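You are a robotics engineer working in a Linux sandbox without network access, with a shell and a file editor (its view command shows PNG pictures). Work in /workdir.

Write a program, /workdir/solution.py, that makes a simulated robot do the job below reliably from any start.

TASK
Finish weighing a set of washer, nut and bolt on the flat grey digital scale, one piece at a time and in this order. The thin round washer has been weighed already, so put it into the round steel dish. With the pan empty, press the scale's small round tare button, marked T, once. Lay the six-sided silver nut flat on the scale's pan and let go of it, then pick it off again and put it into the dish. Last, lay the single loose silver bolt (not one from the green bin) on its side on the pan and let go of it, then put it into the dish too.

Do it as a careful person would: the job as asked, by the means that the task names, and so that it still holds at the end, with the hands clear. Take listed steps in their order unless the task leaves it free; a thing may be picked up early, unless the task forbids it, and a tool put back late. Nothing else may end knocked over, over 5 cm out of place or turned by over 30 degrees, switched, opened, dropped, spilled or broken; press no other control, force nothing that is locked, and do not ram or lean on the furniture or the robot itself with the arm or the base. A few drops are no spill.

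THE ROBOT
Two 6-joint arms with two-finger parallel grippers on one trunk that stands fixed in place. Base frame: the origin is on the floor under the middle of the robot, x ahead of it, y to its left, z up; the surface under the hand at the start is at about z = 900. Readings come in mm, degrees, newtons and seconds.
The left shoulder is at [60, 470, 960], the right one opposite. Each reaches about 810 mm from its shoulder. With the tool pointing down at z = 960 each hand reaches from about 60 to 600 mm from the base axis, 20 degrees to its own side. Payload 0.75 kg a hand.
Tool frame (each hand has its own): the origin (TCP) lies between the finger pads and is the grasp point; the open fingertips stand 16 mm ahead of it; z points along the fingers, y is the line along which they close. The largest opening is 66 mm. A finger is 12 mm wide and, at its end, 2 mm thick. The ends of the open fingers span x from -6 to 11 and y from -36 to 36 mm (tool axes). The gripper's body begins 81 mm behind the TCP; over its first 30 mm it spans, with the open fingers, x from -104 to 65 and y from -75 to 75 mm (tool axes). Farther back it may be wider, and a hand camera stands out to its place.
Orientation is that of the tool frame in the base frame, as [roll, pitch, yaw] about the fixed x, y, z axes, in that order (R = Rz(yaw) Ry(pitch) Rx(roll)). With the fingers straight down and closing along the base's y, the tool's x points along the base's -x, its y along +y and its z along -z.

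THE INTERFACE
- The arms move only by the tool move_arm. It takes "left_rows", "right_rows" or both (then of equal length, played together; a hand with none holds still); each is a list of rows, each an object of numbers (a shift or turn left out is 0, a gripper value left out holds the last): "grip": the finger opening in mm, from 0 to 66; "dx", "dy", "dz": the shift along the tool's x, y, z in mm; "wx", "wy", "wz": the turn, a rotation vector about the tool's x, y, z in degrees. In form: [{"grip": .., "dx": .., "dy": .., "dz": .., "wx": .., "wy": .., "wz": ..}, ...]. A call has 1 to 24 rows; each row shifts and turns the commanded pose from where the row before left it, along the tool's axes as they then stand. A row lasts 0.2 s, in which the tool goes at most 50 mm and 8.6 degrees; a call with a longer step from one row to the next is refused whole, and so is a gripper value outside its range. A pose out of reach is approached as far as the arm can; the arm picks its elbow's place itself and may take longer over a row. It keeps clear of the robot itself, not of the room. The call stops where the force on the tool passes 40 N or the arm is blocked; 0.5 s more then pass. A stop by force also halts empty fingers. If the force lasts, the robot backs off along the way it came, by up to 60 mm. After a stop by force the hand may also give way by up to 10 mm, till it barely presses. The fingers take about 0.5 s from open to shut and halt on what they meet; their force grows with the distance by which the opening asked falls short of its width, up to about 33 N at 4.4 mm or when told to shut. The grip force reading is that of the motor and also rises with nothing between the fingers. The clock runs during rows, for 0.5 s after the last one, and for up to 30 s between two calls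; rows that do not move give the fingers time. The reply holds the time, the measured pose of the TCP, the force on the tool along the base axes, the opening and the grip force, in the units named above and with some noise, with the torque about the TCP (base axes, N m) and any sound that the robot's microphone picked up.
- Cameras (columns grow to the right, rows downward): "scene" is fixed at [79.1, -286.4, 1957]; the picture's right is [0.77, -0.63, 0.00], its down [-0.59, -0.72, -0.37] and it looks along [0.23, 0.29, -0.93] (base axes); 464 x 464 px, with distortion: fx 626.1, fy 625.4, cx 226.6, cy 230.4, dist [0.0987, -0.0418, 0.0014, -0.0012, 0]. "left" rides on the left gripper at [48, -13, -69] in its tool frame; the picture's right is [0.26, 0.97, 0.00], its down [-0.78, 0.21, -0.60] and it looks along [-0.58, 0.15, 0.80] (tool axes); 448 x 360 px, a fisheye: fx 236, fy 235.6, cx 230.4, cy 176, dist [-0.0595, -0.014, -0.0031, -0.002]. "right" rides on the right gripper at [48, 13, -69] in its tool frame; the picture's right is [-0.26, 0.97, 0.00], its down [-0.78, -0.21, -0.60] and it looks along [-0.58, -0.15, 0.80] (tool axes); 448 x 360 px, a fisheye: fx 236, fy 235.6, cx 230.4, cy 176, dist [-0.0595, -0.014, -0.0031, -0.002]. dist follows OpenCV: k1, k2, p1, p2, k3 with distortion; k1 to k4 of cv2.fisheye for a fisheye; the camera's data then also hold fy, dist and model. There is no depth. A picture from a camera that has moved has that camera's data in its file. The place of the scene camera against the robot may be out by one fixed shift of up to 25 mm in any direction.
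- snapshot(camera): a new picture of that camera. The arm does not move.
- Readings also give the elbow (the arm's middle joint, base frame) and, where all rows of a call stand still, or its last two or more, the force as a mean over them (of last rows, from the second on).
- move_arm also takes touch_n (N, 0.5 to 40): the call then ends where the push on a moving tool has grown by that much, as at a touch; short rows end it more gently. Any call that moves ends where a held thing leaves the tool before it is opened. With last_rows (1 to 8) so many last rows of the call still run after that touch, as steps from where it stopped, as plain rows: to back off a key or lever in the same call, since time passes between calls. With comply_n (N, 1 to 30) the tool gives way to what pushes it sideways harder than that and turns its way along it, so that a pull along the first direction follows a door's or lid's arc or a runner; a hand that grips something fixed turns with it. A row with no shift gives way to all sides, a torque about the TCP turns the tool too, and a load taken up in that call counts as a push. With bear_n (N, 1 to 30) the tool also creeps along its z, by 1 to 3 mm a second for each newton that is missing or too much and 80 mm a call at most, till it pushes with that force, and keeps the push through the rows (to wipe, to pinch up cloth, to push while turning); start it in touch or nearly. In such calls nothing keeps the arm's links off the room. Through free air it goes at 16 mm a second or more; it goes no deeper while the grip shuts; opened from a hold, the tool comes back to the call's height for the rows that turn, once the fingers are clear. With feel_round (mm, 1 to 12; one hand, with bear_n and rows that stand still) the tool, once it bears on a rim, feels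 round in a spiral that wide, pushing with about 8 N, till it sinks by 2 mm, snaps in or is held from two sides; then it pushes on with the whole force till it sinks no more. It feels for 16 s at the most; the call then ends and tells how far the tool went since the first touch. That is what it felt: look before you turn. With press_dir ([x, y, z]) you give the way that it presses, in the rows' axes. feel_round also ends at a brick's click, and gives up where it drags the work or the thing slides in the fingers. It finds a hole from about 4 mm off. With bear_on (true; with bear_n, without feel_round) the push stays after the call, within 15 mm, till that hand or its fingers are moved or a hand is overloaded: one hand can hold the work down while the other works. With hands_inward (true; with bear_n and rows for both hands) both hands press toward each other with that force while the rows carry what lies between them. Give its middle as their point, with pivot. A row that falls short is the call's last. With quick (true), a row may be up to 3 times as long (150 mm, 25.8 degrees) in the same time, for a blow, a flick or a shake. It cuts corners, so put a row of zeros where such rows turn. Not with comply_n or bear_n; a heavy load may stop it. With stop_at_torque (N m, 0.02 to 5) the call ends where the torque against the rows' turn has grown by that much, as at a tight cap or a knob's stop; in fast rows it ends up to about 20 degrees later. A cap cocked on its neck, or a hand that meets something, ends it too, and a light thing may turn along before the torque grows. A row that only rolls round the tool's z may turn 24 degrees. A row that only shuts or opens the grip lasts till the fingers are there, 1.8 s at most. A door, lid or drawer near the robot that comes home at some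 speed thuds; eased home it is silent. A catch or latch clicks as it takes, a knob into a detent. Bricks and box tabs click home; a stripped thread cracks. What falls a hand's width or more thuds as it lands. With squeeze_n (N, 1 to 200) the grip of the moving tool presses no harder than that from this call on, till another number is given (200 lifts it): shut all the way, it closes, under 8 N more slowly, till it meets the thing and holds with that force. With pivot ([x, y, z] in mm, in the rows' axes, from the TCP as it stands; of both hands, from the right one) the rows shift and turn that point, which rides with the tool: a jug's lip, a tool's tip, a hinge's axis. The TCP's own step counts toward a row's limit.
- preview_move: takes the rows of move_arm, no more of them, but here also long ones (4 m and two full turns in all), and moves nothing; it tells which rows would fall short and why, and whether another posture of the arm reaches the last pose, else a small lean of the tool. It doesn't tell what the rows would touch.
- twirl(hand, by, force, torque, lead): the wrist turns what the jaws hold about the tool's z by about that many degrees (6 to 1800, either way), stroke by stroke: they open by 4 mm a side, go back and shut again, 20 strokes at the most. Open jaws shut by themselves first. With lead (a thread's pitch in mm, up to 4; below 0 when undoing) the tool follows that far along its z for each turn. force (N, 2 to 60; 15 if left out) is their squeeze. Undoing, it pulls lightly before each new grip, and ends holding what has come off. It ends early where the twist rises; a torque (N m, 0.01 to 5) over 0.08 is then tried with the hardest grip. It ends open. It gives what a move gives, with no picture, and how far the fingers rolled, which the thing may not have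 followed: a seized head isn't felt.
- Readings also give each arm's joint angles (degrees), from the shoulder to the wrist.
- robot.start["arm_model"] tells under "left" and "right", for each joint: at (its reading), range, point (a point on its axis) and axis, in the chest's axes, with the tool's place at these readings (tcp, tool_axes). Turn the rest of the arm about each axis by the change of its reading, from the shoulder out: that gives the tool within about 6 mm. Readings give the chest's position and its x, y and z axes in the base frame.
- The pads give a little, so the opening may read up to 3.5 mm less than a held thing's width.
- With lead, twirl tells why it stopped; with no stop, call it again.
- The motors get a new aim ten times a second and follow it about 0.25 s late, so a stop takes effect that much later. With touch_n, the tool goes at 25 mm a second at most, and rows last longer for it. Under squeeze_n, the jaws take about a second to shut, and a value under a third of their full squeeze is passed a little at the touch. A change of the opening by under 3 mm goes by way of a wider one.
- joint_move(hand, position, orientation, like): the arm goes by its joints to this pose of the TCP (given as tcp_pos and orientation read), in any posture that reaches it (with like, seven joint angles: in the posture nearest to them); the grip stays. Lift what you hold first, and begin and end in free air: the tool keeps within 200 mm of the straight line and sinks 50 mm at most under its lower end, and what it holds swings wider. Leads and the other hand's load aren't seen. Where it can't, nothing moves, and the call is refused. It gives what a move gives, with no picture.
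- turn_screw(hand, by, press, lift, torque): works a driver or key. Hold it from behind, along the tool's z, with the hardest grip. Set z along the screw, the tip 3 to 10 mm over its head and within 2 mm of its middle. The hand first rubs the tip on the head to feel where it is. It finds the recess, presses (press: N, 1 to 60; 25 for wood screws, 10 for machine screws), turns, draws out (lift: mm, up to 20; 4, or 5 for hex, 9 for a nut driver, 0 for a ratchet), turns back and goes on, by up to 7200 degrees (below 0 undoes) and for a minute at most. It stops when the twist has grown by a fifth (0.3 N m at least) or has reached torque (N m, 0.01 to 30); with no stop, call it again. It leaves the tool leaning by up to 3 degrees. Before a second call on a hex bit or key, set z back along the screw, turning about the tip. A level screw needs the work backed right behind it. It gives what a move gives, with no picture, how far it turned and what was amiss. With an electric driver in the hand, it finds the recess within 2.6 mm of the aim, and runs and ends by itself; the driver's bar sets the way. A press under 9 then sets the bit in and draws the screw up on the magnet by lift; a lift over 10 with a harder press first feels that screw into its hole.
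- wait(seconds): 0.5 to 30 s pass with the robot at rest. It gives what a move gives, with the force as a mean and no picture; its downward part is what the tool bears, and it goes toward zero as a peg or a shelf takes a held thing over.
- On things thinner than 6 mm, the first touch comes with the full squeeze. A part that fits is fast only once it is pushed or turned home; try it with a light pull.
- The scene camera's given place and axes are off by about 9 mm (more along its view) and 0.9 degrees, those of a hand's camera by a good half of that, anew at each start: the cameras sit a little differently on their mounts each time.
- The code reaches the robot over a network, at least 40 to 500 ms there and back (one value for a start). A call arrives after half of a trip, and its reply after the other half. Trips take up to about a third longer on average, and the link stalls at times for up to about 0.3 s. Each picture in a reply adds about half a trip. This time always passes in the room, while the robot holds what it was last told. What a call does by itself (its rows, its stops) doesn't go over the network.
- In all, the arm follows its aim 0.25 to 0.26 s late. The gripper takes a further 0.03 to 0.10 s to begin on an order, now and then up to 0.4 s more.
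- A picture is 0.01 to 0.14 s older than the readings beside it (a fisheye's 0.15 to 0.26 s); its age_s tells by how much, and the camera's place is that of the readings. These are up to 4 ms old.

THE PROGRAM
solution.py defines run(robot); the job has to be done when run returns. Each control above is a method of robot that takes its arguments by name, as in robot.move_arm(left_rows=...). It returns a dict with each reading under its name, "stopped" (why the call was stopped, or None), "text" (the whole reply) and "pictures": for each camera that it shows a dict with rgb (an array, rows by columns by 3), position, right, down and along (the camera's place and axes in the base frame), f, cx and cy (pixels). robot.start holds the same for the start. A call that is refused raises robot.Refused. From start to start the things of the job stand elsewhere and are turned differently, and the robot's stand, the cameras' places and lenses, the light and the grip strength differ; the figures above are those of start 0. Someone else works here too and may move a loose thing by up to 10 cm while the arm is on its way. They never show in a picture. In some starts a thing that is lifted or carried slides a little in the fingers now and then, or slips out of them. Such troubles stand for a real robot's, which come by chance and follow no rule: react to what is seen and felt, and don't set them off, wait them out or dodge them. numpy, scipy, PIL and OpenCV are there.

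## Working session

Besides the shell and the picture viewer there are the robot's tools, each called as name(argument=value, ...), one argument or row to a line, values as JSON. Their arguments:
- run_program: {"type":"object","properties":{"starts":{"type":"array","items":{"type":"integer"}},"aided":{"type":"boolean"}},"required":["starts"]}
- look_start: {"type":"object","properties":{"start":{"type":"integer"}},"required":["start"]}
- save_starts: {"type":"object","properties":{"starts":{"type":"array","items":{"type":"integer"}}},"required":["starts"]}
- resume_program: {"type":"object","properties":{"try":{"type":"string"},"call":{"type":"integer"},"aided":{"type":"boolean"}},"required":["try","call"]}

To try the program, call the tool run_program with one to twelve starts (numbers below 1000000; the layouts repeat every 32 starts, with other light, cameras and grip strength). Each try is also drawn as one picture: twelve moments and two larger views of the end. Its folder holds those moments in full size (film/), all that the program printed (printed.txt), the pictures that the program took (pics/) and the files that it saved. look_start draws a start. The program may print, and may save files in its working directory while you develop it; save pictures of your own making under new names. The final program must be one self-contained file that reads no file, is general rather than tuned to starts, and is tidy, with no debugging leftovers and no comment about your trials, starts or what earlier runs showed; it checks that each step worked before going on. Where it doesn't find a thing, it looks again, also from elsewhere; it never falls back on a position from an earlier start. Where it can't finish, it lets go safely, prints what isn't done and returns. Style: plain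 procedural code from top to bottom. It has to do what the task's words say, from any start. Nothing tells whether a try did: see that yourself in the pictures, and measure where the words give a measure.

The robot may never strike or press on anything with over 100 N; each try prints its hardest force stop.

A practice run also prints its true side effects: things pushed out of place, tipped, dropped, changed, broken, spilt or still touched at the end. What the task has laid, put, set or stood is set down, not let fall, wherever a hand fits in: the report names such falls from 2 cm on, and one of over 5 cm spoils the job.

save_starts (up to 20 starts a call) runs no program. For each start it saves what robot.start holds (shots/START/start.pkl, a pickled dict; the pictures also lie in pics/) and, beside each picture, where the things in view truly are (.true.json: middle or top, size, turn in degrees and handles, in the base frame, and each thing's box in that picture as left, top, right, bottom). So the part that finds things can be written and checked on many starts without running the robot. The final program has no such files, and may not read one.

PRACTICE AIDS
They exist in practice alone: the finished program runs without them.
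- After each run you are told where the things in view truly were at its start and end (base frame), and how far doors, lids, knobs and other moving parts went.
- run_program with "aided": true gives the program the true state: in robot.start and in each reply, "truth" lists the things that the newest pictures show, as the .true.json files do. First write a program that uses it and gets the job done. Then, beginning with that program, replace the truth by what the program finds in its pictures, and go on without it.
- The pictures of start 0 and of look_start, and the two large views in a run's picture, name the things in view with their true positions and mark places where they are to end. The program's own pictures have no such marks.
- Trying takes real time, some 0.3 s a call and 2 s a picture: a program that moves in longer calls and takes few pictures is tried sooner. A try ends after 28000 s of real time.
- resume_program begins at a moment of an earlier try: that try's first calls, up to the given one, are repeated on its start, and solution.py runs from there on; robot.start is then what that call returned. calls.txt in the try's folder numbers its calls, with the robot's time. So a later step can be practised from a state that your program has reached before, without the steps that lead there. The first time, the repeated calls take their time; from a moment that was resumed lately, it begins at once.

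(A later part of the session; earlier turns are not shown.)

run_program(
  starts=[97,106,128,129,130,132,134,135],
)

```text
start 97: the program ran to its end; ended at 267 s after 126 calls; force stops 0; side effects: washer was let fall 3 cm into its place; picture: runs/017_start97/film.png
truly, at the start (base frame, mm): washer middle [532.0, -76.0, 919.0], turned -82.0 degrees; steel parts dish middle [305.0, -52.0, 915.0], turned 86.0 degrees; digital scale tare button middle [425.0, -14.0, 919.0], slid to -0.0 (shut 0.0, open 2.0); nut middle [370.0, -182.0, 904.0], turned -96.0 degrees; digital scale pan top [480.0, -118.0, 918.0], turned -180.0 degrees; bolt middle [446.0, 93.0, 909.0], turned -179.0 degrees; beige nutrunner bit middle [531.0, -269.0, 1003.0], turned to 0.0 degrees (shut 0.0, open 360.0); digital scale middle [480.0, -100.0, 909.0], turned -180.0 degrees; work bench fixture clamp middle [637.0, -97.0, 1013.0], turned to 31.0 degrees (shut 0.0, open 95.0); latch plate middle [571.0, -400.0, 906.0], turned 0.0 degrees
truly, at the end (base frame, mm): washer middle [331.0, -57.0, 905.0], turned -159.0 degrees; steel parts dish middle [305.0, -52.0, 915.0], turned 86.0 degrees; digital scale tare button middle [425.0, -14.0, 919.0], slid to -0.0 (shut 0.0, open 2.0); nut middle [323.0, -33.0, 908.0], turned -60.0 degrees; digital scale pan top [480.0, -118.0, 918.0], turned 180.0 degrees; bolt middle [285.0, -47.0, 913.0], turned 59.0 degrees; latch plate middle [576.0, -550.0, 906.0], turned 0.0 degrees; latch plate right screw middle [590.0, -570.0, 915.0], turned to 0.0 degrees (shut 0.0, open 1080.0); latch plate middle [571.0, -400.0, 906.0], turned 0.0 degrees; link arm middle [617.0, -670.0, 907.0], turned 0.0 degrees; beige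 nutrunner bit middle [531.0, -269.0, 1003.0], turned to 0.0 degrees (shut 0.0, open 360.0); link arm middle [617.0, -725.0, 907.0], turned 0.0 degrees; black link arm bush middle [660.0, -670.0, 920.0], slid to 0.0 (shut 0.0, open 10.0); blue link arm bush middle [660.0, -725.0, 920.0], slid to 0.0 (shut 0.0, open 10.0); link arm middle [617.0, -780.0, 907.0], turned 0.0 degrees; latch plate middle [696.0, -555.0, 906.0], turned 0.0 degrees
truly, parts that move: digital scale tare button slides from 0 (shut) to 2 (open) mm: -0 at the start, -0 to 2 on the way, -0 at the end; beige nutrunner bit turns from 0 (shut) to 360 (open) degrees: 0 at the start, 0 to 0 on the way, 0 at the end; work bench fixture clamp turns from 0 (shut) to 95 (open) degrees: 31 at the start, 31 to 31 on the way, 31 at the end; tester zero key slides from 0 (shut) to 2 (open) mm: -0 at the start, -0 to -0 on the way, -0 at the end; black link arm bush slides from 0 (shut) to 10 (open) mm: 0 at the start, 0 to 0 on the way, 0 at the end; blue link arm bush slides from 0 (shut) to 10 (open) mm: 0 at the start, 0 to 0 on the way, 0 at the end; work bench fixture swing stop turns from -90 (shut) to 0 (open) degrees: -90 at the start, -90 to -90 on the way, -90 at the end; silver link arm bush slides from 0 (shut) to 10 (open) mm: 0 at the start, 0 to 0 on the way, 0 at the end
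  67.7 STOPPED 27 stopped in row 12 (right hand): the held thing left the tool; the commanded pose is now the measured one
  69.3 SLIP approach_dish the washer slipped from the fingers
  74.3 find dish #32 in move_piece washer dish NONE [[], []]
  74.3 find washer #32 in move_piece washer dish NONE [[-0.03], [0.09, 0.08]]
  77.0 find washer #34 in search washer d 75.5 [[0.05], [0.83, 0.13]]
  77.0 search washer [510.1, -73.3, 918.0, 0.0]
  97.7 STOPPED 43 stopped in row 17 (right hand): the held thing left the tool; the commanded pose is now the measured one
  99.3 SLIP approach_dish the washer slipped from the fingers
 104.3 find washer #48 in move_piece washer dish d 24.4 [[0.04, 0.01], [0.4, 0.13]]
Done: the washer, the nut and the bolt lie in the dish.

start 106: the program ran to its end; ended at 314 s after 149 calls; force stops 0; side effects: none; picture: runs/017_start106/film.png
truly, at the start (base frame, mm): washer middle [487.0, -176.0, 919.0], turned 93.0 degrees; steel parts dish middle [306.0, -127.0, 915.0], turned 101.0 degrees; digital scale tare button middle [425.0, -14.0, 919.0], slid to -0.0 (shut 0.0, open 2.0); nut middle [340.0, -312.0, 904.0], turned 12.0 degrees; digital scale pan top [480.0, -118.0, 918.0], turned -180.0 degrees; bolt middle [288.0, -16.0, 909.0], turned 175.0 degrees; beige nutrunner bit middle [531.0, -269.0, 1003.0], turned to 0.0 degrees (shut 0.0, open 360.0); digital scale middle [480.0, -100.0, 909.0], turned -180.0 degrees; latch plate middle [571.0, -400.0, 906.0], turned 0.0 degrees; work bench fixture clamp middle [637.0, -97.0, 1013.0], turned to 31.0 degrees (shut 0.0, open 95.0); latch plate middle [576.0, -550.0, 906.0], turned 0.0 degrees
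truly, at the end (base frame, mm): washer middle [316.0, -106.0, 905.0], turned 135.0 degrees; steel parts dish middle [306.0, -127.0, 915.0], turned 101.0 degrees; digital scale tare button middle [425.0, -13.0, 919.0], slid to -0.0 (shut 0.0, open 2.0); nut middle [294.0, -116.0, 908.0], turned 59.0 degrees; digital scale pan top [480.0, -118.0, 918.0], turned 180.0 degrees; bolt middle [313.0, -146.0, 911.0], turned -156.0 degrees; latch plate middle [576.0, -550.0, 906.0], turned 0.0 degrees; latch plate right screw middle [590.0, -570.0, 915.0], turned to 0.0 degrees (shut 0.0, open 1080.0); latch plate middle [571.0, -400.0, 906.0], turned 0.0 degrees; link arm middle [617.0, -670.0, 907.0], turned 0.0 degrees; beige nutrunner bit middle [531.0, -269.0, 1003.0], turned to 0.0 degrees (shut 0.0, open 360.0); link arm middle [617.0, -725.0, 907.0], turned 0.0 degrees; black link arm bush middle [660.0, -670.0, 920.0], slid to 0.0 (shut 0.0, open 10.0); blue link arm bush middle [660.0, -725.0, 920.0], slid to 0.0 (shut 0.0, open 10.0); link arm middle [617.0, -780.0, 907.0], turned 0.0 degrees; latch plate middle [696.0, -555.0, 906.0], turned 0.0 degrees
truly, parts that move: digital scale tare button slides from 0 (shut) to 2 (open) mm: -0 at the start, -0 to 2 on the way, -0 at the end; beige nutrunner bit turns from 0 (shut) to 360 (open) degrees: 0 at the start, 0 to 0 on the way, 0 at the end; work bench fixture clamp turns from 0 (shut) to 95 (open) degrees: 31 at the start, 31 to 31 on the way, 31 at the end; tester on key slides from 0 (shut) to 2 (open) mm: -0 at the start, -0 to -0 on the way, -0 at the end; tester zero key slides from 0 (shut) to 2 (open) mm: -0 at the start, -0 to -0 on the way, -0 at the end; silver link arm bush slides from 0 (shut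) to 10 (open) mm: 0 at the start, 0 to 0 on the way, 0 at the end; work bench fixture swing stop turns from -90 (shut) to 0 (open) degrees: -90 at the start, -90 to -90 on the way, -90 at the end; latch plate left screw turns from 0 (shut) to 1080 (open) degrees: 0 at the start, 0 to 0 on the way, 0 at the end
  73.4 STOPPED 26 stopped in row 5 (right hand): the held thing left the tool; the commanded pose is now the measured one
  75.2 SLIP pick_up washer the washer slipped from the fingers
  80.2 find dish #31 in move_piece washer dish NONE [[], []]
 206.5 STOPPED 93 stopped in row 7 (right hand): the held thing left the tool; the commanded pose is now the measured one
 208.3 SLIP pick_up bolt the bolt slipped from the fingers
 263.2 STOPPED 122 stopped in row 13 (right hand): the held thing left the tool; the commanded pose is now the measured one
 264.9 SLIP approach_dish the bolt slipped from the fingers
 269.5 find bolt #127 in move_piece bolt dish d 73.2 [[0.06], [0.42]]
Done: the washer, the nut and the bolt lie in the dish.

start 128: the program ran to its end; ended at 242 s after 116 calls; force stops 0; side effects: none; picture: runs/017_start128/film.png
truly, at the start (base frame, mm): washer middle [471.0, -65.0, 919.0], turned -98.0 degrees; steel parts dish middle [302.0, -46.0, 915.0], turned -177.0 degrees; digital scale tare button middle [425.0, 86.0, 919.0], slid to -0.0 (shut 0.0, open 2.0); nut middle [426.0, -162.0, 904.0], turned 138.0 degrees; digital scale pan top [480.0, -18.0, 918.0], turned 180.0 degrees; bolt middle [279.0, 162.0, 909.0], turned 65.0 degrees; beige nutrunner bit middle [531.0, -169.0, 1003.0], turned to 0.0 degrees (shut 0.0, open 360.0); digital scale middle [480.0, 0.0, 909.0], turned 180.0 degrees; work bench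 fixture clamp middle [637.0, 3.0, 1013.0], turned to 31.0 degrees (shut 0.0, open 95.0); latch plate left screw middle [585.0, -280.0, 915.0], turned to 0.0 degrees (shut 0.0, open 1080.0); latch plate middle [571.0, -300.0, 906.0], turned 0.0 degrees; latch plate right screw middle [585.0, -320.0, 915.0], turned to 0.0 degrees (shut 0.0, open 1080.0)
truly, at the end (base frame, mm): washer middle [313.0, -24.0, 905.0], turned -75.0 degrees; steel parts dish middle [302.0, -46.0, 915.0], turned -177.0 degrees; digital scale tare button middle [425.0, 86.0, 919.0], slid to -0.0 (shut 0.0, open 2.0); nut middle [289.0, -36.0, 908.0], turned -179.0 degrees; digital scale pan top [480.0, -18.0, 918.0], turned -180.0 degrees; bolt middle [298.0, -59.0, 913.0], turned 149.0 degrees; rubber stamp middle [560.0, -790.0, 939.0], turned 0.0 degrees; latch plate middle [576.0, -450.0, 906.0], turned 0.0 degrees; link arm middle [617.0, -625.0, 907.0], turned 0.0 degrees; link arm middle [617.0, -680.0, 907.0], turned 0.0 degrees; latch plate left screw middle [590.0, -430.0, 915.0], turned to 0.0 degrees (shut 0.0, open 1080.0); blue link arm bush middle [660.0, -625.0, 920.0], slid to 0.0 (shut 0.0, open 10.0); silver link arm bush middle [660.0, -680.0, 920.0], slid to 0.0 (shut 0.0, open 10.0); microfibre cloth middle [676.0, 461.0, 903.0]; latch plate right screw middle [585.0, -320.0, 915.0], turned to 0.0 degrees (shut 0.0, open 1080.0); latch plate middle [571.0, -300.0, 906.0], turned 0.0 degrees
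truly, parts that move: digital scale tare button slides from 0 (shut) to 2 (open) mm: -0 at the start, -0 to 2 on the way, -0 at the end; beige nutrunner bit turns from 0 (shut) to 360 (open) degrees: 0 at the start, 0 to 0 on the way, 0 at the end; work bench fixture clamp turns from 0 (shut) to 95 (open) degrees: 31 at the start, 31 to 31 on the way, 31 at the end; latch plate left screw turns from 0 (shut) to 1080 (open) degrees: 0 at the start, 0 to 0 on the way, 0 at the end; latch plate right screw turns from 0 (shut) to 1080 (open) degrees: 0 at the start, 0 to 0 on the way, 0 at the end; tester on key slides from 0 (shut) to 2 (open) mm: -0 at the start, -0 to -0 on the way, -0 at the end; tester zero key slides from 0 (shut) to 2 (open) mm: -0 at the start, -0 to -0 on the way, -0 at the end; blue link arm bush slides from 0 (shut) to 10 (open) mm: 0 at the start, 0 to 0 on the way, 0 at the end
Done: the washer, the nut and the bolt lie in the dish.

start 129: the program ran to its end; ended at 284 s after 113 calls; force stops 0; side effects: none; picture: runs/017_start129/film.png
truly, at the start (base frame, mm): washer middle [532.0, -76.0, 919.0], turned -82.0 degrees; steel parts dish middle [305.0, -52.0, 915.0], turned 86.0 degrees; digital scale tare button middle [425.0, -14.0, 919.0], slid to -0.0 (shut 0.0, open 2.0); nut middle [370.0, -182.0, 904.0], turned -96.0 degrees; digital scale pan top [480.0, -118.0, 918.0], turned -180.0 degrees; bolt middle [446.0, 93.0, 909.0], turned -179.0 degrees; beige nutrunner bit middle [531.0, -269.0, 1003.0], turned to 0.0 degrees (shut 0.0, open 360.0); digital scale middle [480.0, -100.0, 909.0], turned -180.0 degrees; work bench fixture clamp middle [637.0, -97.0, 1013.0], turned to 31.0 degrees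 (shut 0.0, open 95.0); latch plate middle [571.0, -400.0, 906.0], turned 0.0 degrees
truly, at the end (base frame, mm): washer middle [317.0, -28.0, 905.0], turned -45.0 degrees; steel parts dish middle [305.0, -52.0, 915.0], turned 86.0 degrees; digital scale tare button middle [426.0, -14.0, 919.0], slid to -0.0 (shut 0.0, open 2.0); nut middle [292.0, -35.0, 908.0], turned -60.0 degrees; digital scale pan top [480.0, -118.0, 918.0], turned 180.0 degrees; bolt middle [308.0, -64.0, 913.0], turned 29.0 degrees; latch plate middle [576.0, -550.0, 906.0], turned 0.0 degrees; latch plate right screw middle [590.0, -570.0, 915.0], turned to 0.0 degrees (shut 0.0, open 1080.0); latch plate middle [571.0, -400.0, 906.0], turned 0.0 degrees; link arm middle [617.0, -670.0, 907.0], turned 0.0 degrees; link arm middle [617.0, -725.0, 907.0], turned 0.0 degrees; black link arm bush middle [660.0, -670.0, 920.0], slid to 0.0 (shut 0.0, open 10.0); beige nutrunner bit middle [531.0, -269.0, 1003.0], turned to 0.0 degrees (shut 0.0, open 360.0); blue link arm bush middle [660.0, -725.0, 920.0], slid to 0.0 (shut 0.0, open 10.0); link arm middle [617.0, -780.0, 907.0], turned 0.0 degrees; latch plate middle [696.0, -555.0, 906.0], turned 0.0 degrees
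truly, parts that move: digital scale tare button slides from 0 (shut) to 2 (open) mm: -0 at the start, -0 to 2 on the way, -0 at the end; beige nutrunner bit turns from 0 (shut) to 360 (open) degrees: 0 at the start, 0 to 0 on the way, 0 at the end; work bench fixture clamp turns from 0 (shut) to 95 (open) degrees: 31 at the start, 31 to 31 on the way, 31 at the end; tester on key slides from 0 (shut) to 2 (open) mm: -0 at the start, -0 to -0 on the way, -0 at the end; tester zero key slides from 0 (shut) to 2 (open) mm: -0 at the start, -0 to -0 on the way, -0 at the end; silver link arm bush slides from 0 (shut) to 10 (open) mm: 0 at the start, 0 to 0 on the way, 0 at the end; work bench fixture swing stop turns from -90 (shut) to 0 (open) degrees: -90 at the start, -90 to -90 on the way, -90 at the end; black link arm bush slides from 0 (shut) to 10 (open) mm: 0 at the start, 0 to 0 on the way, 0 at the end
Done: the washer, the nut and the bolt lie in the dish.

start 130: the program ran to its end; ended at 251 s after 116 calls; force stops 0; side effects: none; picture: runs/017_start130/film.png
truly, at the start (base frame, mm): washer middle [463.0, 36.0, 919.0], turned -26.0 degrees; steel parts dish middle [304.0, 49.0, 915.0], turned 171.0 degrees; digital scale tare button middle [425.0, 86.0, 919.0], slid to -0.0 (shut 0.0, open 2.0); nut middle [286.0, -140.0, 904.0], turned 32.0 degrees; digital scale pan top [480.0, -18.0, 918.0], turned 180.0 degrees; bolt middle [445.0, 227.0, 909.0], turned -98.0 degrees; beige nutrunner bit middle [531.0, -169.0, 1003.0], turned to 0.0 degrees (shut 0.0, open 360.0); digital scale middle [480.0, 0.0, 909.0], turned 180.0 degrees; work bench fixture clamp middle [637.0, 3.0, 1013.0], turned to 31.0 degrees (shut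 0.0, open 95.0); latch plate left screw middle [585.0, -280.0, 915.0], turned to 0.0 degrees (shut 0.0, open 1080.0); latch plate middle [571.0, -300.0, 906.0], turned 0.0 degrees; latch plate right screw middle [585.0, -320.0, 915.0], turned to 0.0 degrees (shut 0.0, open 1080.0)
truly, at the end (base frame, mm): washer middle [315.0, 25.0, 905.0], turned -45.0 degrees; steel parts dish middle [304.0, 49.0, 915.0], turned 171.0 degrees; digital scale tare button middle [425.0, 86.0, 919.0], slid to -0.0 (shut 0.0, open 2.0); nut middle [326.0, 47.0, 908.0], turned 29.0 degrees; digital scale pan top [480.0, -18.0, 918.0], turned 180.0 degrees; bolt middle [294.0, 57.0, 913.0], turned -109.0 degrees; latch plate middle [576.0, -450.0, 906.0], turned 0.0 degrees; link arm middle [617.0, -570.0, 907.0], turned 0.0 degrees; link arm middle [617.0, -625.0, 907.0], turned 0.0 degrees; rubber stamp middle [560.0, -790.0, 939.0], turned 0.0 degrees; link arm middle [617.0, -680.0, 907.0], turned 0.0 degrees; black link arm bush middle [660.0, -570.0, 920.0], slid to 0.0 (shut 0.0, open 10.0); blue link arm bush middle [660.0, -625.0, 920.0], slid to 0.0 (shut 0.0, open 10.0); microfibre cloth middle [676.0, 461.0, 903.0]; silver link arm bush middle [660.0, -680.0, 920.0], slid to 0.0 (shut 0.0, open 10.0); latch plate right screw middle [585.0, -320.0, 915.0], turned to 0.0 degrees (shut 0.0, open 1080.0)
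truly, parts that move: digital scale tare button slides from 0 (shut) to 2 (open) mm: -0 at the start, -0 to 2 on the way, -0 at the end; beige nutrunner bit turns from 0 (shut) to 360 (open) degrees: 0 at the start, 0 to 0 on the way, 0 at the end; work bench fixture clamp turns from 0 (shut) to 95 (open) degrees: 31 at the start, 31 to 31 on the way, 31 at the end; latch plate left screw turns from 0 (shut) to 1080 (open) degrees: 0 at the start, 0 to 0 on the way, 0 at the end; latch plate right screw turns from 0 (shut) to 1080 (open) degrees: 0 at the start, 0 to 0 on the way, 0 at the end; blue link arm bush slides from 0 (shut) to 10 (open) mm: 0 at the start, 0 to 0 on the way, 0 at the end; silver link arm bush slides from 0 (shut) to 10 (open) mm: 0 at the start, 0 to 0 on the way, 0 at the end; work bench fixture swing stop turns from -90 (shut) to 0 (open) degrees: -90 at the start, -90 to -90 on the way, -90 at the end
Done: the washer, the nut and the bolt lie in the dish.

start 132: the program ran to its end; ended at 233 s after 116 calls; force stops 0; side effects: none; picture: runs/017_start132/film.png
truly, at the start (base frame, mm): washer middle [455.0, -78.0, 919.0], turned -146.0 degrees; steel parts dish middle [318.0, -52.0, 915.0], turned -2.0 degrees; digital scale tare button middle [425.0, 36.0, 919.0], slid to -0.0 (shut 0.0, open 2.0); nut middle [292.0, -218.0, 904.0], turned -110.0 degrees; digital scale pan top [480.0, -68.0, 918.0], turned 180.0 degrees; bolt middle [336.0, 74.0, 909.0], turned -92.0 degrees; beige nutrunner bit middle [531.0, -219.0, 1003.0], turned to 0.0 degrees (shut 0.0, open 360.0); digital scale middle [480.0, -50.0, 909.0], turned 180.0 degrees; latch plate left screw middle [585.0, -330.0, 915.0],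 turned to 0.0 degrees (shut 0.0, open 1080.0); latch plate middle [571.0, -350.0, 906.0], turned 0.0 degrees; latch plate right screw middle [585.0, -370.0, 915.0], turned to 0.0 degrees (shut 0.0, open 1080.0); work bench fixture clamp middle [637.0, -47.0, 1013.0], turned to 31.0 degrees (shut 0.0, open 95.0); latch plate left screw middle [590.0, -480.0, 915.0], turned to 0.0 degrees (shut 0.0, open 1080.0)
truly, at the end (base frame, mm): washer middle [330.0, -26.0, 905.0], turned -135.0 degrees; steel parts dish middle [318.0, -52.0, 915.0], turned -2.0 degrees; digital scale tare button middle [425.0, 36.0, 919.0], slid to -0.0 (shut 0.0, open 2.0); nut middle [336.0, -52.0, 908.0], turned -120.0 degrees; digital scale pan top [480.0, -68.0, 918.0], turned -180.0 degrees; bolt middle [306.0, -59.0, 913.0], turned -91.0 degrees; latch plate middle [576.0, -500.0, 906.0], turned 0.0 degrees; link arm middle [617.0, -620.0, 907.0], turned 0.0 degrees; link arm middle [617.0, -675.0, 907.0], turned 0.0 degrees; black link arm bush middle [660.0, -620.0, 920.0], slid to 0.0 (shut 0.0, open 10.0); link arm middle [617.0, -730.0, 907.0], turned 0.0 degrees; blue link arm bush middle [660.0, -675.0, 920.0], slid to 0.0 (shut 0.0, open 10.0); latch plate right screw middle [585.0, -370.0, 915.0], turned to 0.0 degrees (shut 0.0, open 1080.0); rubber stamp middle [560.0, -840.0, 939.0], turned 0.0 degrees; silver link arm bush middle [660.0, -730.0, 920.0], slid to 0.0 (shut 0.0, open 10.0); latch plate middle [571.0, -350.0, 906.0], turned 0.0 degrees
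truly, parts that move: digital scale tare button slides from 0 (shut) to 2 (open) mm: -0 at the start, -0 to 2 on the way, -0 at the end; beige nutrunner bit turns from 0 (shut) to 360 (open) degrees: 0 at the start, 0 to 0 on the way, 0 at the end; latch plate left screw turns from 0 (shut) to 1080 (open) degrees: 0 at the start, 0 to 0 on the way, 0 at the end; latch plate right screw turns from 0 (shut) to 1080 (open) degrees: 0 at the start, 0 to 0 on the way, 0 at the end; work bench fixture clamp turns from 0 (shut) to 95 (open) degrees: 31 at the start, 31 to 31 on the way, 31 at the end; latch plate left screw turns from 0 (shut) to 1080 (open) degrees: 0 at the start, 0 to 0 on the way, 0 at the end; tester on key slides from 0 (shut) to 2 (open) mm: -0 at the start, -0 to -0 on the way, -0 at the end; tester zero key slides from 0 (shut) to 2 (open) mm: -0 at the start, -0 to -0 on the way, -0 at the end
 110.0 find nut #48 in home_in nut d 42.5 [[-0.0], [0.81, 0.18]]
Done: the washer, the nut and the bolt lie in the dish.

start 134: the program ran to its end; ended at 256 s after 117 calls; force stops 0; side effects: none; picture: runs/017_start134/film.png
truly, at the start (base frame, mm): washer middle [421.0, -20.0, 919.0], turned 135.0 degrees; steel parts dish middle [318.0, -39.0, 915.0], turned 179.0 degrees; digital scale tare button middle [425.0, 86.0, 919.0], slid to -0.0 (shut 0.0, open 2.0); nut middle [379.0, -166.0, 904.0], turned 22.0 degrees; digital scale pan top [480.0, -18.0, 918.0], turned 180.0 degrees; bolt middle [383.0, 238.0, 909.0], turned 51.0 degrees; beige nutrunner bit middle [531.0, -169.0, 1003.0], turned to 0.0 degrees (shut 0.0, open 360.0); digital scale middle [480.0, 0.0, 909.0], turned 180.0 degrees; work bench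 fixture clamp middle [637.0, 3.0, 1013.0], turned to 31.0 degrees (shut 0.0, open 95.0); latch plate left screw middle [585.0, -280.0, 915.0], turned to 0.0 degrees (shut 0.0, open 1080.0); latch plate middle [571.0, -300.0, 906.0], turned 0.0 degrees; latch plate right screw middle [585.0, -320.0, 915.0], turned to 0.0 degrees (shut 0.0, open 1080.0)
truly, at the end (base frame, mm): washer middle [329.0, -16.0, 905.0], turned 134.0 degrees; steel parts dish middle [318.0, -39.0, 915.0], turned 179.0 degrees; digital scale tare button middle [425.0, 86.0, 919.0], slid to -0.0 (shut 0.0, open 2.0); nut middle [306.0, -28.0, 908.0], turned 60.0 degrees; digital scale pan top [480.0, -18.0, 918.0], turned -180.0 degrees; bolt middle [311.0, -52.0, 913.0], turned -31.0 degrees; latch plate middle [576.0, -450.0, 906.0], turned 0.0 degrees; link arm middle [617.0, -570.0, 907.0], turned 0.0 degrees; link arm middle [617.0, -625.0, 907.0], turned 0.0 degrees; link arm middle [617.0, -680.0, 907.0], turned 0.0 degrees; black link arm bush middle [660.0, -570.0, 920.0], slid to 0.0 (shut 0.0, open 10.0); rubber stamp middle [560.0, -790.0, 939.0], turned 0.0 degrees; blue link arm bush middle [660.0, -625.0, 920.0], slid to 0.0 (shut 0.0, open 10.0); silver link arm bush middle [660.0, -680.0, 920.0], slid to 0.0 (shut 0.0, open 10.0); latch plate right screw middle [585.0, -320.0, 915.0], turned to 0.0 degrees (shut 0.0, open 1080.0); latch plate middle [571.0, -300.0, 906.0], turned 0.0 degrees
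truly, parts that move: digital scale tare button slides from 0 (shut) to 2 (open) mm: -0 at the start, -0 to 2 on the way, -0 at the end; beige nutrunner bit turns from 0 (shut) to 360 (open) degrees: 0 at the start, 0 to 0 on the way, 0 at the end; work bench fixture clamp turns from 0 (shut) to 95 (open) degrees: 31 at the start, 31 to 31 on the way, 31 at the end; latch plate left screw turns from 0 (shut) to 1080 (open) degrees: 0 at the start, 0 to 0 on the way, 0 at the end; latch plate right screw turns from 0 (shut) to 1080 (open) degrees: 0 at the start, 0 to 0 on the way, 0 at the end; tester zero key slides from 0 (shut) to 2 (open) mm: -0 at the start, -0 to -0 on the way, -0 at the end; blue link arm bush slides from 0 (shut) to 10 (open) mm: 0 at the start, 0 to 0 on the way, 0 at the end; silver link arm bush slides from 0 (shut) to 10 (open) mm: 0 at the start, 0 to 0 on the way, 0 at the end
Done: the washer, the nut and the bolt lie in the dish.

start 135: the program ran to its end; ended at 350 s after 140 calls; force stops 0; side effects: none; picture: runs/017_start135/film.png
truly, at the start (base frame, mm): washer middle [562.0, -14.0, 919.0], turned 66.0 degrees; steel parts dish middle [375.0, -50.0, 915.0], turned 0.0 degrees; digital scale tare button middle [475.0, 36.0, 919.0], slid to -0.0 (shut 0.0, open 2.0); nut middle [368.0, -224.0, 904.0], turned 95.0 degrees; digital scale pan top [530.0, -68.0, 918.0], turned -180.0 degrees; bolt middle [423.0, 184.0, 909.0], turned 71.0 degrees; beige nutrunner bit middle [581.0, -219.0, 1003.0], turned to 0.0 degrees (shut 0.0, open 360.0); digital scale middle [530.0, -50.0, 909.0], turned -180.0 degrees; latch plate left screw middle [635.0, -330.0, 915.0], turned to 0.0 degrees (shut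 0.0, open 1080.0); latch plate middle [621.0, -350.0, 906.0], turned 0.0 degrees; work bench fixture clamp middle [687.0, -47.0, 1013.0], turned to 31.0 degrees (shut 0.0, open 95.0); latch plate right screw middle [635.0, -370.0, 915.0], turned to 0.0 degrees (shut 0.0, open 1080.0)
truly, at the end (base frame, mm): washer middle [388.0, -24.0, 905.0], turned 104.0 degrees; steel parts dish middle [375.0, -50.0, 915.0], turned 0.0 degrees; digital scale tare button middle [475.0, 36.0, 919.0], slid to -0.0 (shut 0.0, open 2.0); nut middle [363.0, -34.0, 908.0], turned 120.0 degrees; digital scale pan top [530.0, -68.0, 918.0], turned 180.0 degrees; bolt middle [373.0, -65.0, 913.0], turned 150.0 degrees; latch plate middle [626.0, -500.0, 906.0], turned 0.0 degrees; link arm middle [667.0, -620.0, 907.0], turned 0.0 degrees; link arm middle [667.0, -675.0, 907.0], turned 0.0 degrees; latch plate right screw middle [635.0, -370.0, 915.0], turned to 0.0 degrees (shut 0.0, open 1080.0); latch plate middle [621.0, -350.0, 906.0], turned 0.0 degrees; black link arm bush middle [710.0, -620.0, 920.0], slid to 0.0 (shut 0.0, open 10.0); link arm middle [667.0, -730.0, 907.0], turned 0.0 degrees; rubber stamp middle [610.0, -840.0, 939.0], turned 0.0 degrees; latch plate left screw middle [635.0, -330.0, 915.0], turned to 0.0 degrees (shut 0.0, open 1080.0); blue link arm bush middle [710.0, -675.0, 920.0], slid to 0.0 (shut 0.0, open 10.0)
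truly, parts that move: digital scale tare button slides from 0 (shut) to 2 (open) mm: -0 at the start, -0 to 2 on the way, -0 at the end; beige nutrunner bit turns from 0 (shut) to 360 (open) degrees: 0 at the start, 0 to 0 on the way, 0 at the end; latch plate left screw turns from 0 (shut) to 1080 (open) degrees: 0 at the start, 0 to 0 on the way, 0 at the end; work bench fixture clamp turns from 0 (shut) to 95 (open) degrees: 31 at the start, 31 to 31 on the way, 31 at the end; latch plate right screw turns from 0 (shut) to 1080 (open) degrees: 0 at the start, 0 to 0 on the way, 0 at the end; blue link arm bush slides from 0 (shut) to 10 (open) mm: 0 at the start, 0 to 0 on the way, 0 at the end; work bench fixture swing stop turns from -90 (shut) to 0 (open) degrees: -90 at the start, -90 to -90 on the way, -90 at the end; latch plate left washer slides from 0 (shut) to 4 (open) mm: 0 at the start, 0 to 0 on the way, 0 at the end
  89.4 find washer #26 in home_in washer NONE [[0.19], [0.19, 0.07]]
  97.5 find washer #31 in home_in washer NONE [[0.23], [0.23, 0.01]]
Trouble: the scale isn't where it was.
Done: the washer, the nut and the bolt lie in the dish.
```

```bash
cd /workdir; ls; ls src dev; wc -l src/*.py; cat dev/build.sh; cat dev/wrap.py
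```

```text
__pycache__
dev
pics
runs
shots
solution.py
src
start0
tmp
dev:
build.sh
cam.py
data.py
efit.py
efit2.py
exp1.py
ffit.py
fr.py
k2.py
kin.py
lib0.py
load.py
mk.py
mv.py
sc.py
sfit.py
stub.py
sub.py
t1.py
t10.py
t11.py
t12.py
t13.py
t14.py
t15.py
t16.py
t17.py
t18.py
t19.py
t2.py
t20.py
t21.py
t22.py
t3.py
t30.py
t31.py
t32.py
t33.py
t4.py
t40.py
t41.py
t42.py
t43.py
t44.py
t45.py
t46.py
t47.py
t48.py
t5.py
t50.py
t6.py
t7.py
t8.py
t9.py
view.py
wrap.py

src:
00_head.py
10_kin.py
20_cam.py
30_see.py
35_clutter.py
40_plan.py
50_act.py
60_job.py
   69 src/00_head.py
  275 src/10_kin.py
  334 src/20_cam.py
  221 src/30_see.py
   54 src/35_clutter.py
  152 src/40_plan.py
  139 src/50_act.py
  208 src/60_job.py
 1452 total
#!/bin/bash
# build.sh [extra files...]: solution.py = core + extras
cd /workdir; cat src/*.py "$@" > solution.py; python3 -m py_compile solution.py && wc -l solution.py


# ======== development harness (not part of the final program)
import pickle as _pickle, traceback as _tb
LOG = []
NOTES = []
STATE = dict(truth={}, cell=None, tag='')
def note(*a, loud=False):
    t = ' '.join(['%6.1f' % STATE.get('time', 0)] + [str(np.round(x, 2 if abs(np.max(x)) < 1 else 1).tolist() if isinstance(x, (np.ndarray, float)) else x) for x in a])
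    NOTES.append(t)
    if loud: print(t)
class Spy:
    def __init__(self, robot):
        self.r = robot; self.start = robot.start; self.Refused = robot.Refused; self.n = 0
        self.keep('start', robot.start, {})
    def keep(self, name, r, k):
        for t in r.get('truth') or []: STATE['truth'][t['name']] = t
        STATE['time'] = r.get('time', STATE.get('time', 0))
        d = {a: b for a, b in r.items() if a != 'text' or name != 'snapshot'}
        d['pictures'] = {c: dict(p) for c, p in (r.get('pictures') or {}).items()} if name in ('start', 'snapshot') else {}
        cell = STATE['cell']; st = None
        if cell and d['pictures']:
            st = dict(scale=cell.get('scale'), dish=cell.get('dish'), overhead=cell.get('overhead'), pieces={a: b.copy() for a, b in cell.get('pieces', {}).items()},
                      arms={a['hand']: {x: y for x, y in a.items() if x != 'sightings'} for a in cell['arms']})
        LOG.append((name, d, dict(n=self.n, tag=STATE['tag'], state=st, args=k)))
        if r.get('stopped'): note('STOPPED', self.n, r['stopped'], loud=True)
        if r.get('heard'): note('SOUND', self.n, r['heard'], loud='click' not in str(r['heard']))
    def __getattr__(self, name):
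        f = getattr(self.r, name)
        def g(**k):
            r = f(**k); self.n += 1; self.keep(name, r, k); return r
        return g
def _trace(name, show=None, tag=True):
    f = globals()[name]
    def g(*a, **k):
        old = STATE['tag']; label = ' '.join([name] + [x for x in a if isinstance(x, str)])
        if tag: STATE['tag'] = label
        if a and isinstance(a[0], dict) and 'arms' in a[0]: STATE['cell'] = a[0]
        try: r = f(*a, **k)
        except Slip as e:
            if name == 'play': note('SLIP', old, e, loud=True)
            raise
        finally: STATE['tag'] = old
        if show: show(label, a, r)
        return r
    globals()[name] = g
_g0 = glide
def glide(cell, arm, *stops, **k):
    _g0(cell, arm, *stops, **k); off = stance_now(arm) - stops[-1]; off[3] = wrap(off[3])
    LOG[-1][2].update(off=off, goal=stops[-1], held=arm['holds'], press=k.get('press', 0), hand=arm['hand'])
def _hits(l, a, r): STATE.setdefault('hits', []).append([(round(float(s), 2), p) for s, p in r[:2]])
def _found(l, a, r):
    hits = STATE.pop('hits', [])
    LOG[-1][2].setdefault('finds', []).append((a[2], np.array(a[3]), r, hits, {k: a[1][k] for k in ('place', 'axes')}))
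    note(l, '#%d' % LOG[-1][2]['n'], 'in', STATE['tag'], 'NONE' if r is None else 'd %.1f' % apart(r, a[3]), [[h[0] for h in x] for x in hits], loud=r is None or apart(r, a[3]) > 20)
def _afar(l, a, r): STATE.pop('hits', 0); note(l, [(round(float(s), 2), p.round().tolist()) for s, p in r[:2]])
_trace('play', tag=False)
_trace('seek_shape', _hits, False); _trace('find', _found, False); _trace('sight_from_afar', _afar, False)
_trace('look', lambda l, a, r: note('look #%d' % LOG[-1][2]['n'], r['scale edges']), False)
_trace('plan_transfer', lambda l, a, r: note(l, r[0]['hand'], r[1], r[2]))
_trace('plan_press', lambda l, a, r: note(l, r[0]['hand'], r[1]))
_trace('calibrate', lambda l, a, r: note(l, a[1]['hand'], a[1]['error'], len(a[1]['sightings'])))
_trace('pick_up', lambda l, a, r: note(l, 'held %.1f' % a[1]['opening'] if r else 'again'))
_trace('move_piece', lambda l, a, r: note(l, 'done'))
_trace('search', lambda l, a, r: note(l, r, loud=True))
_trace('locate_scale', lambda l, a, r: note(l, a[0]['scale']))
for _n in ('home_in', 'press_tare', 'survey', 'approach_dish', 'approach_pan', 'lay_down', 'stand_down'): _trace(_n)
_run = run
def run(robot):
    try:
        spy = Spy(robot); _run(spy); STATE['tag'] = 'end'; spy.snapshot(camera='scene')
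    except Exception: print(_tb.format_exc())
    finally:
        _pickle.dump(LOG, open('log.pkl', 'wb')); open('notes.txt', 'w').write('\n'.join(NOTES) + '\n')
```

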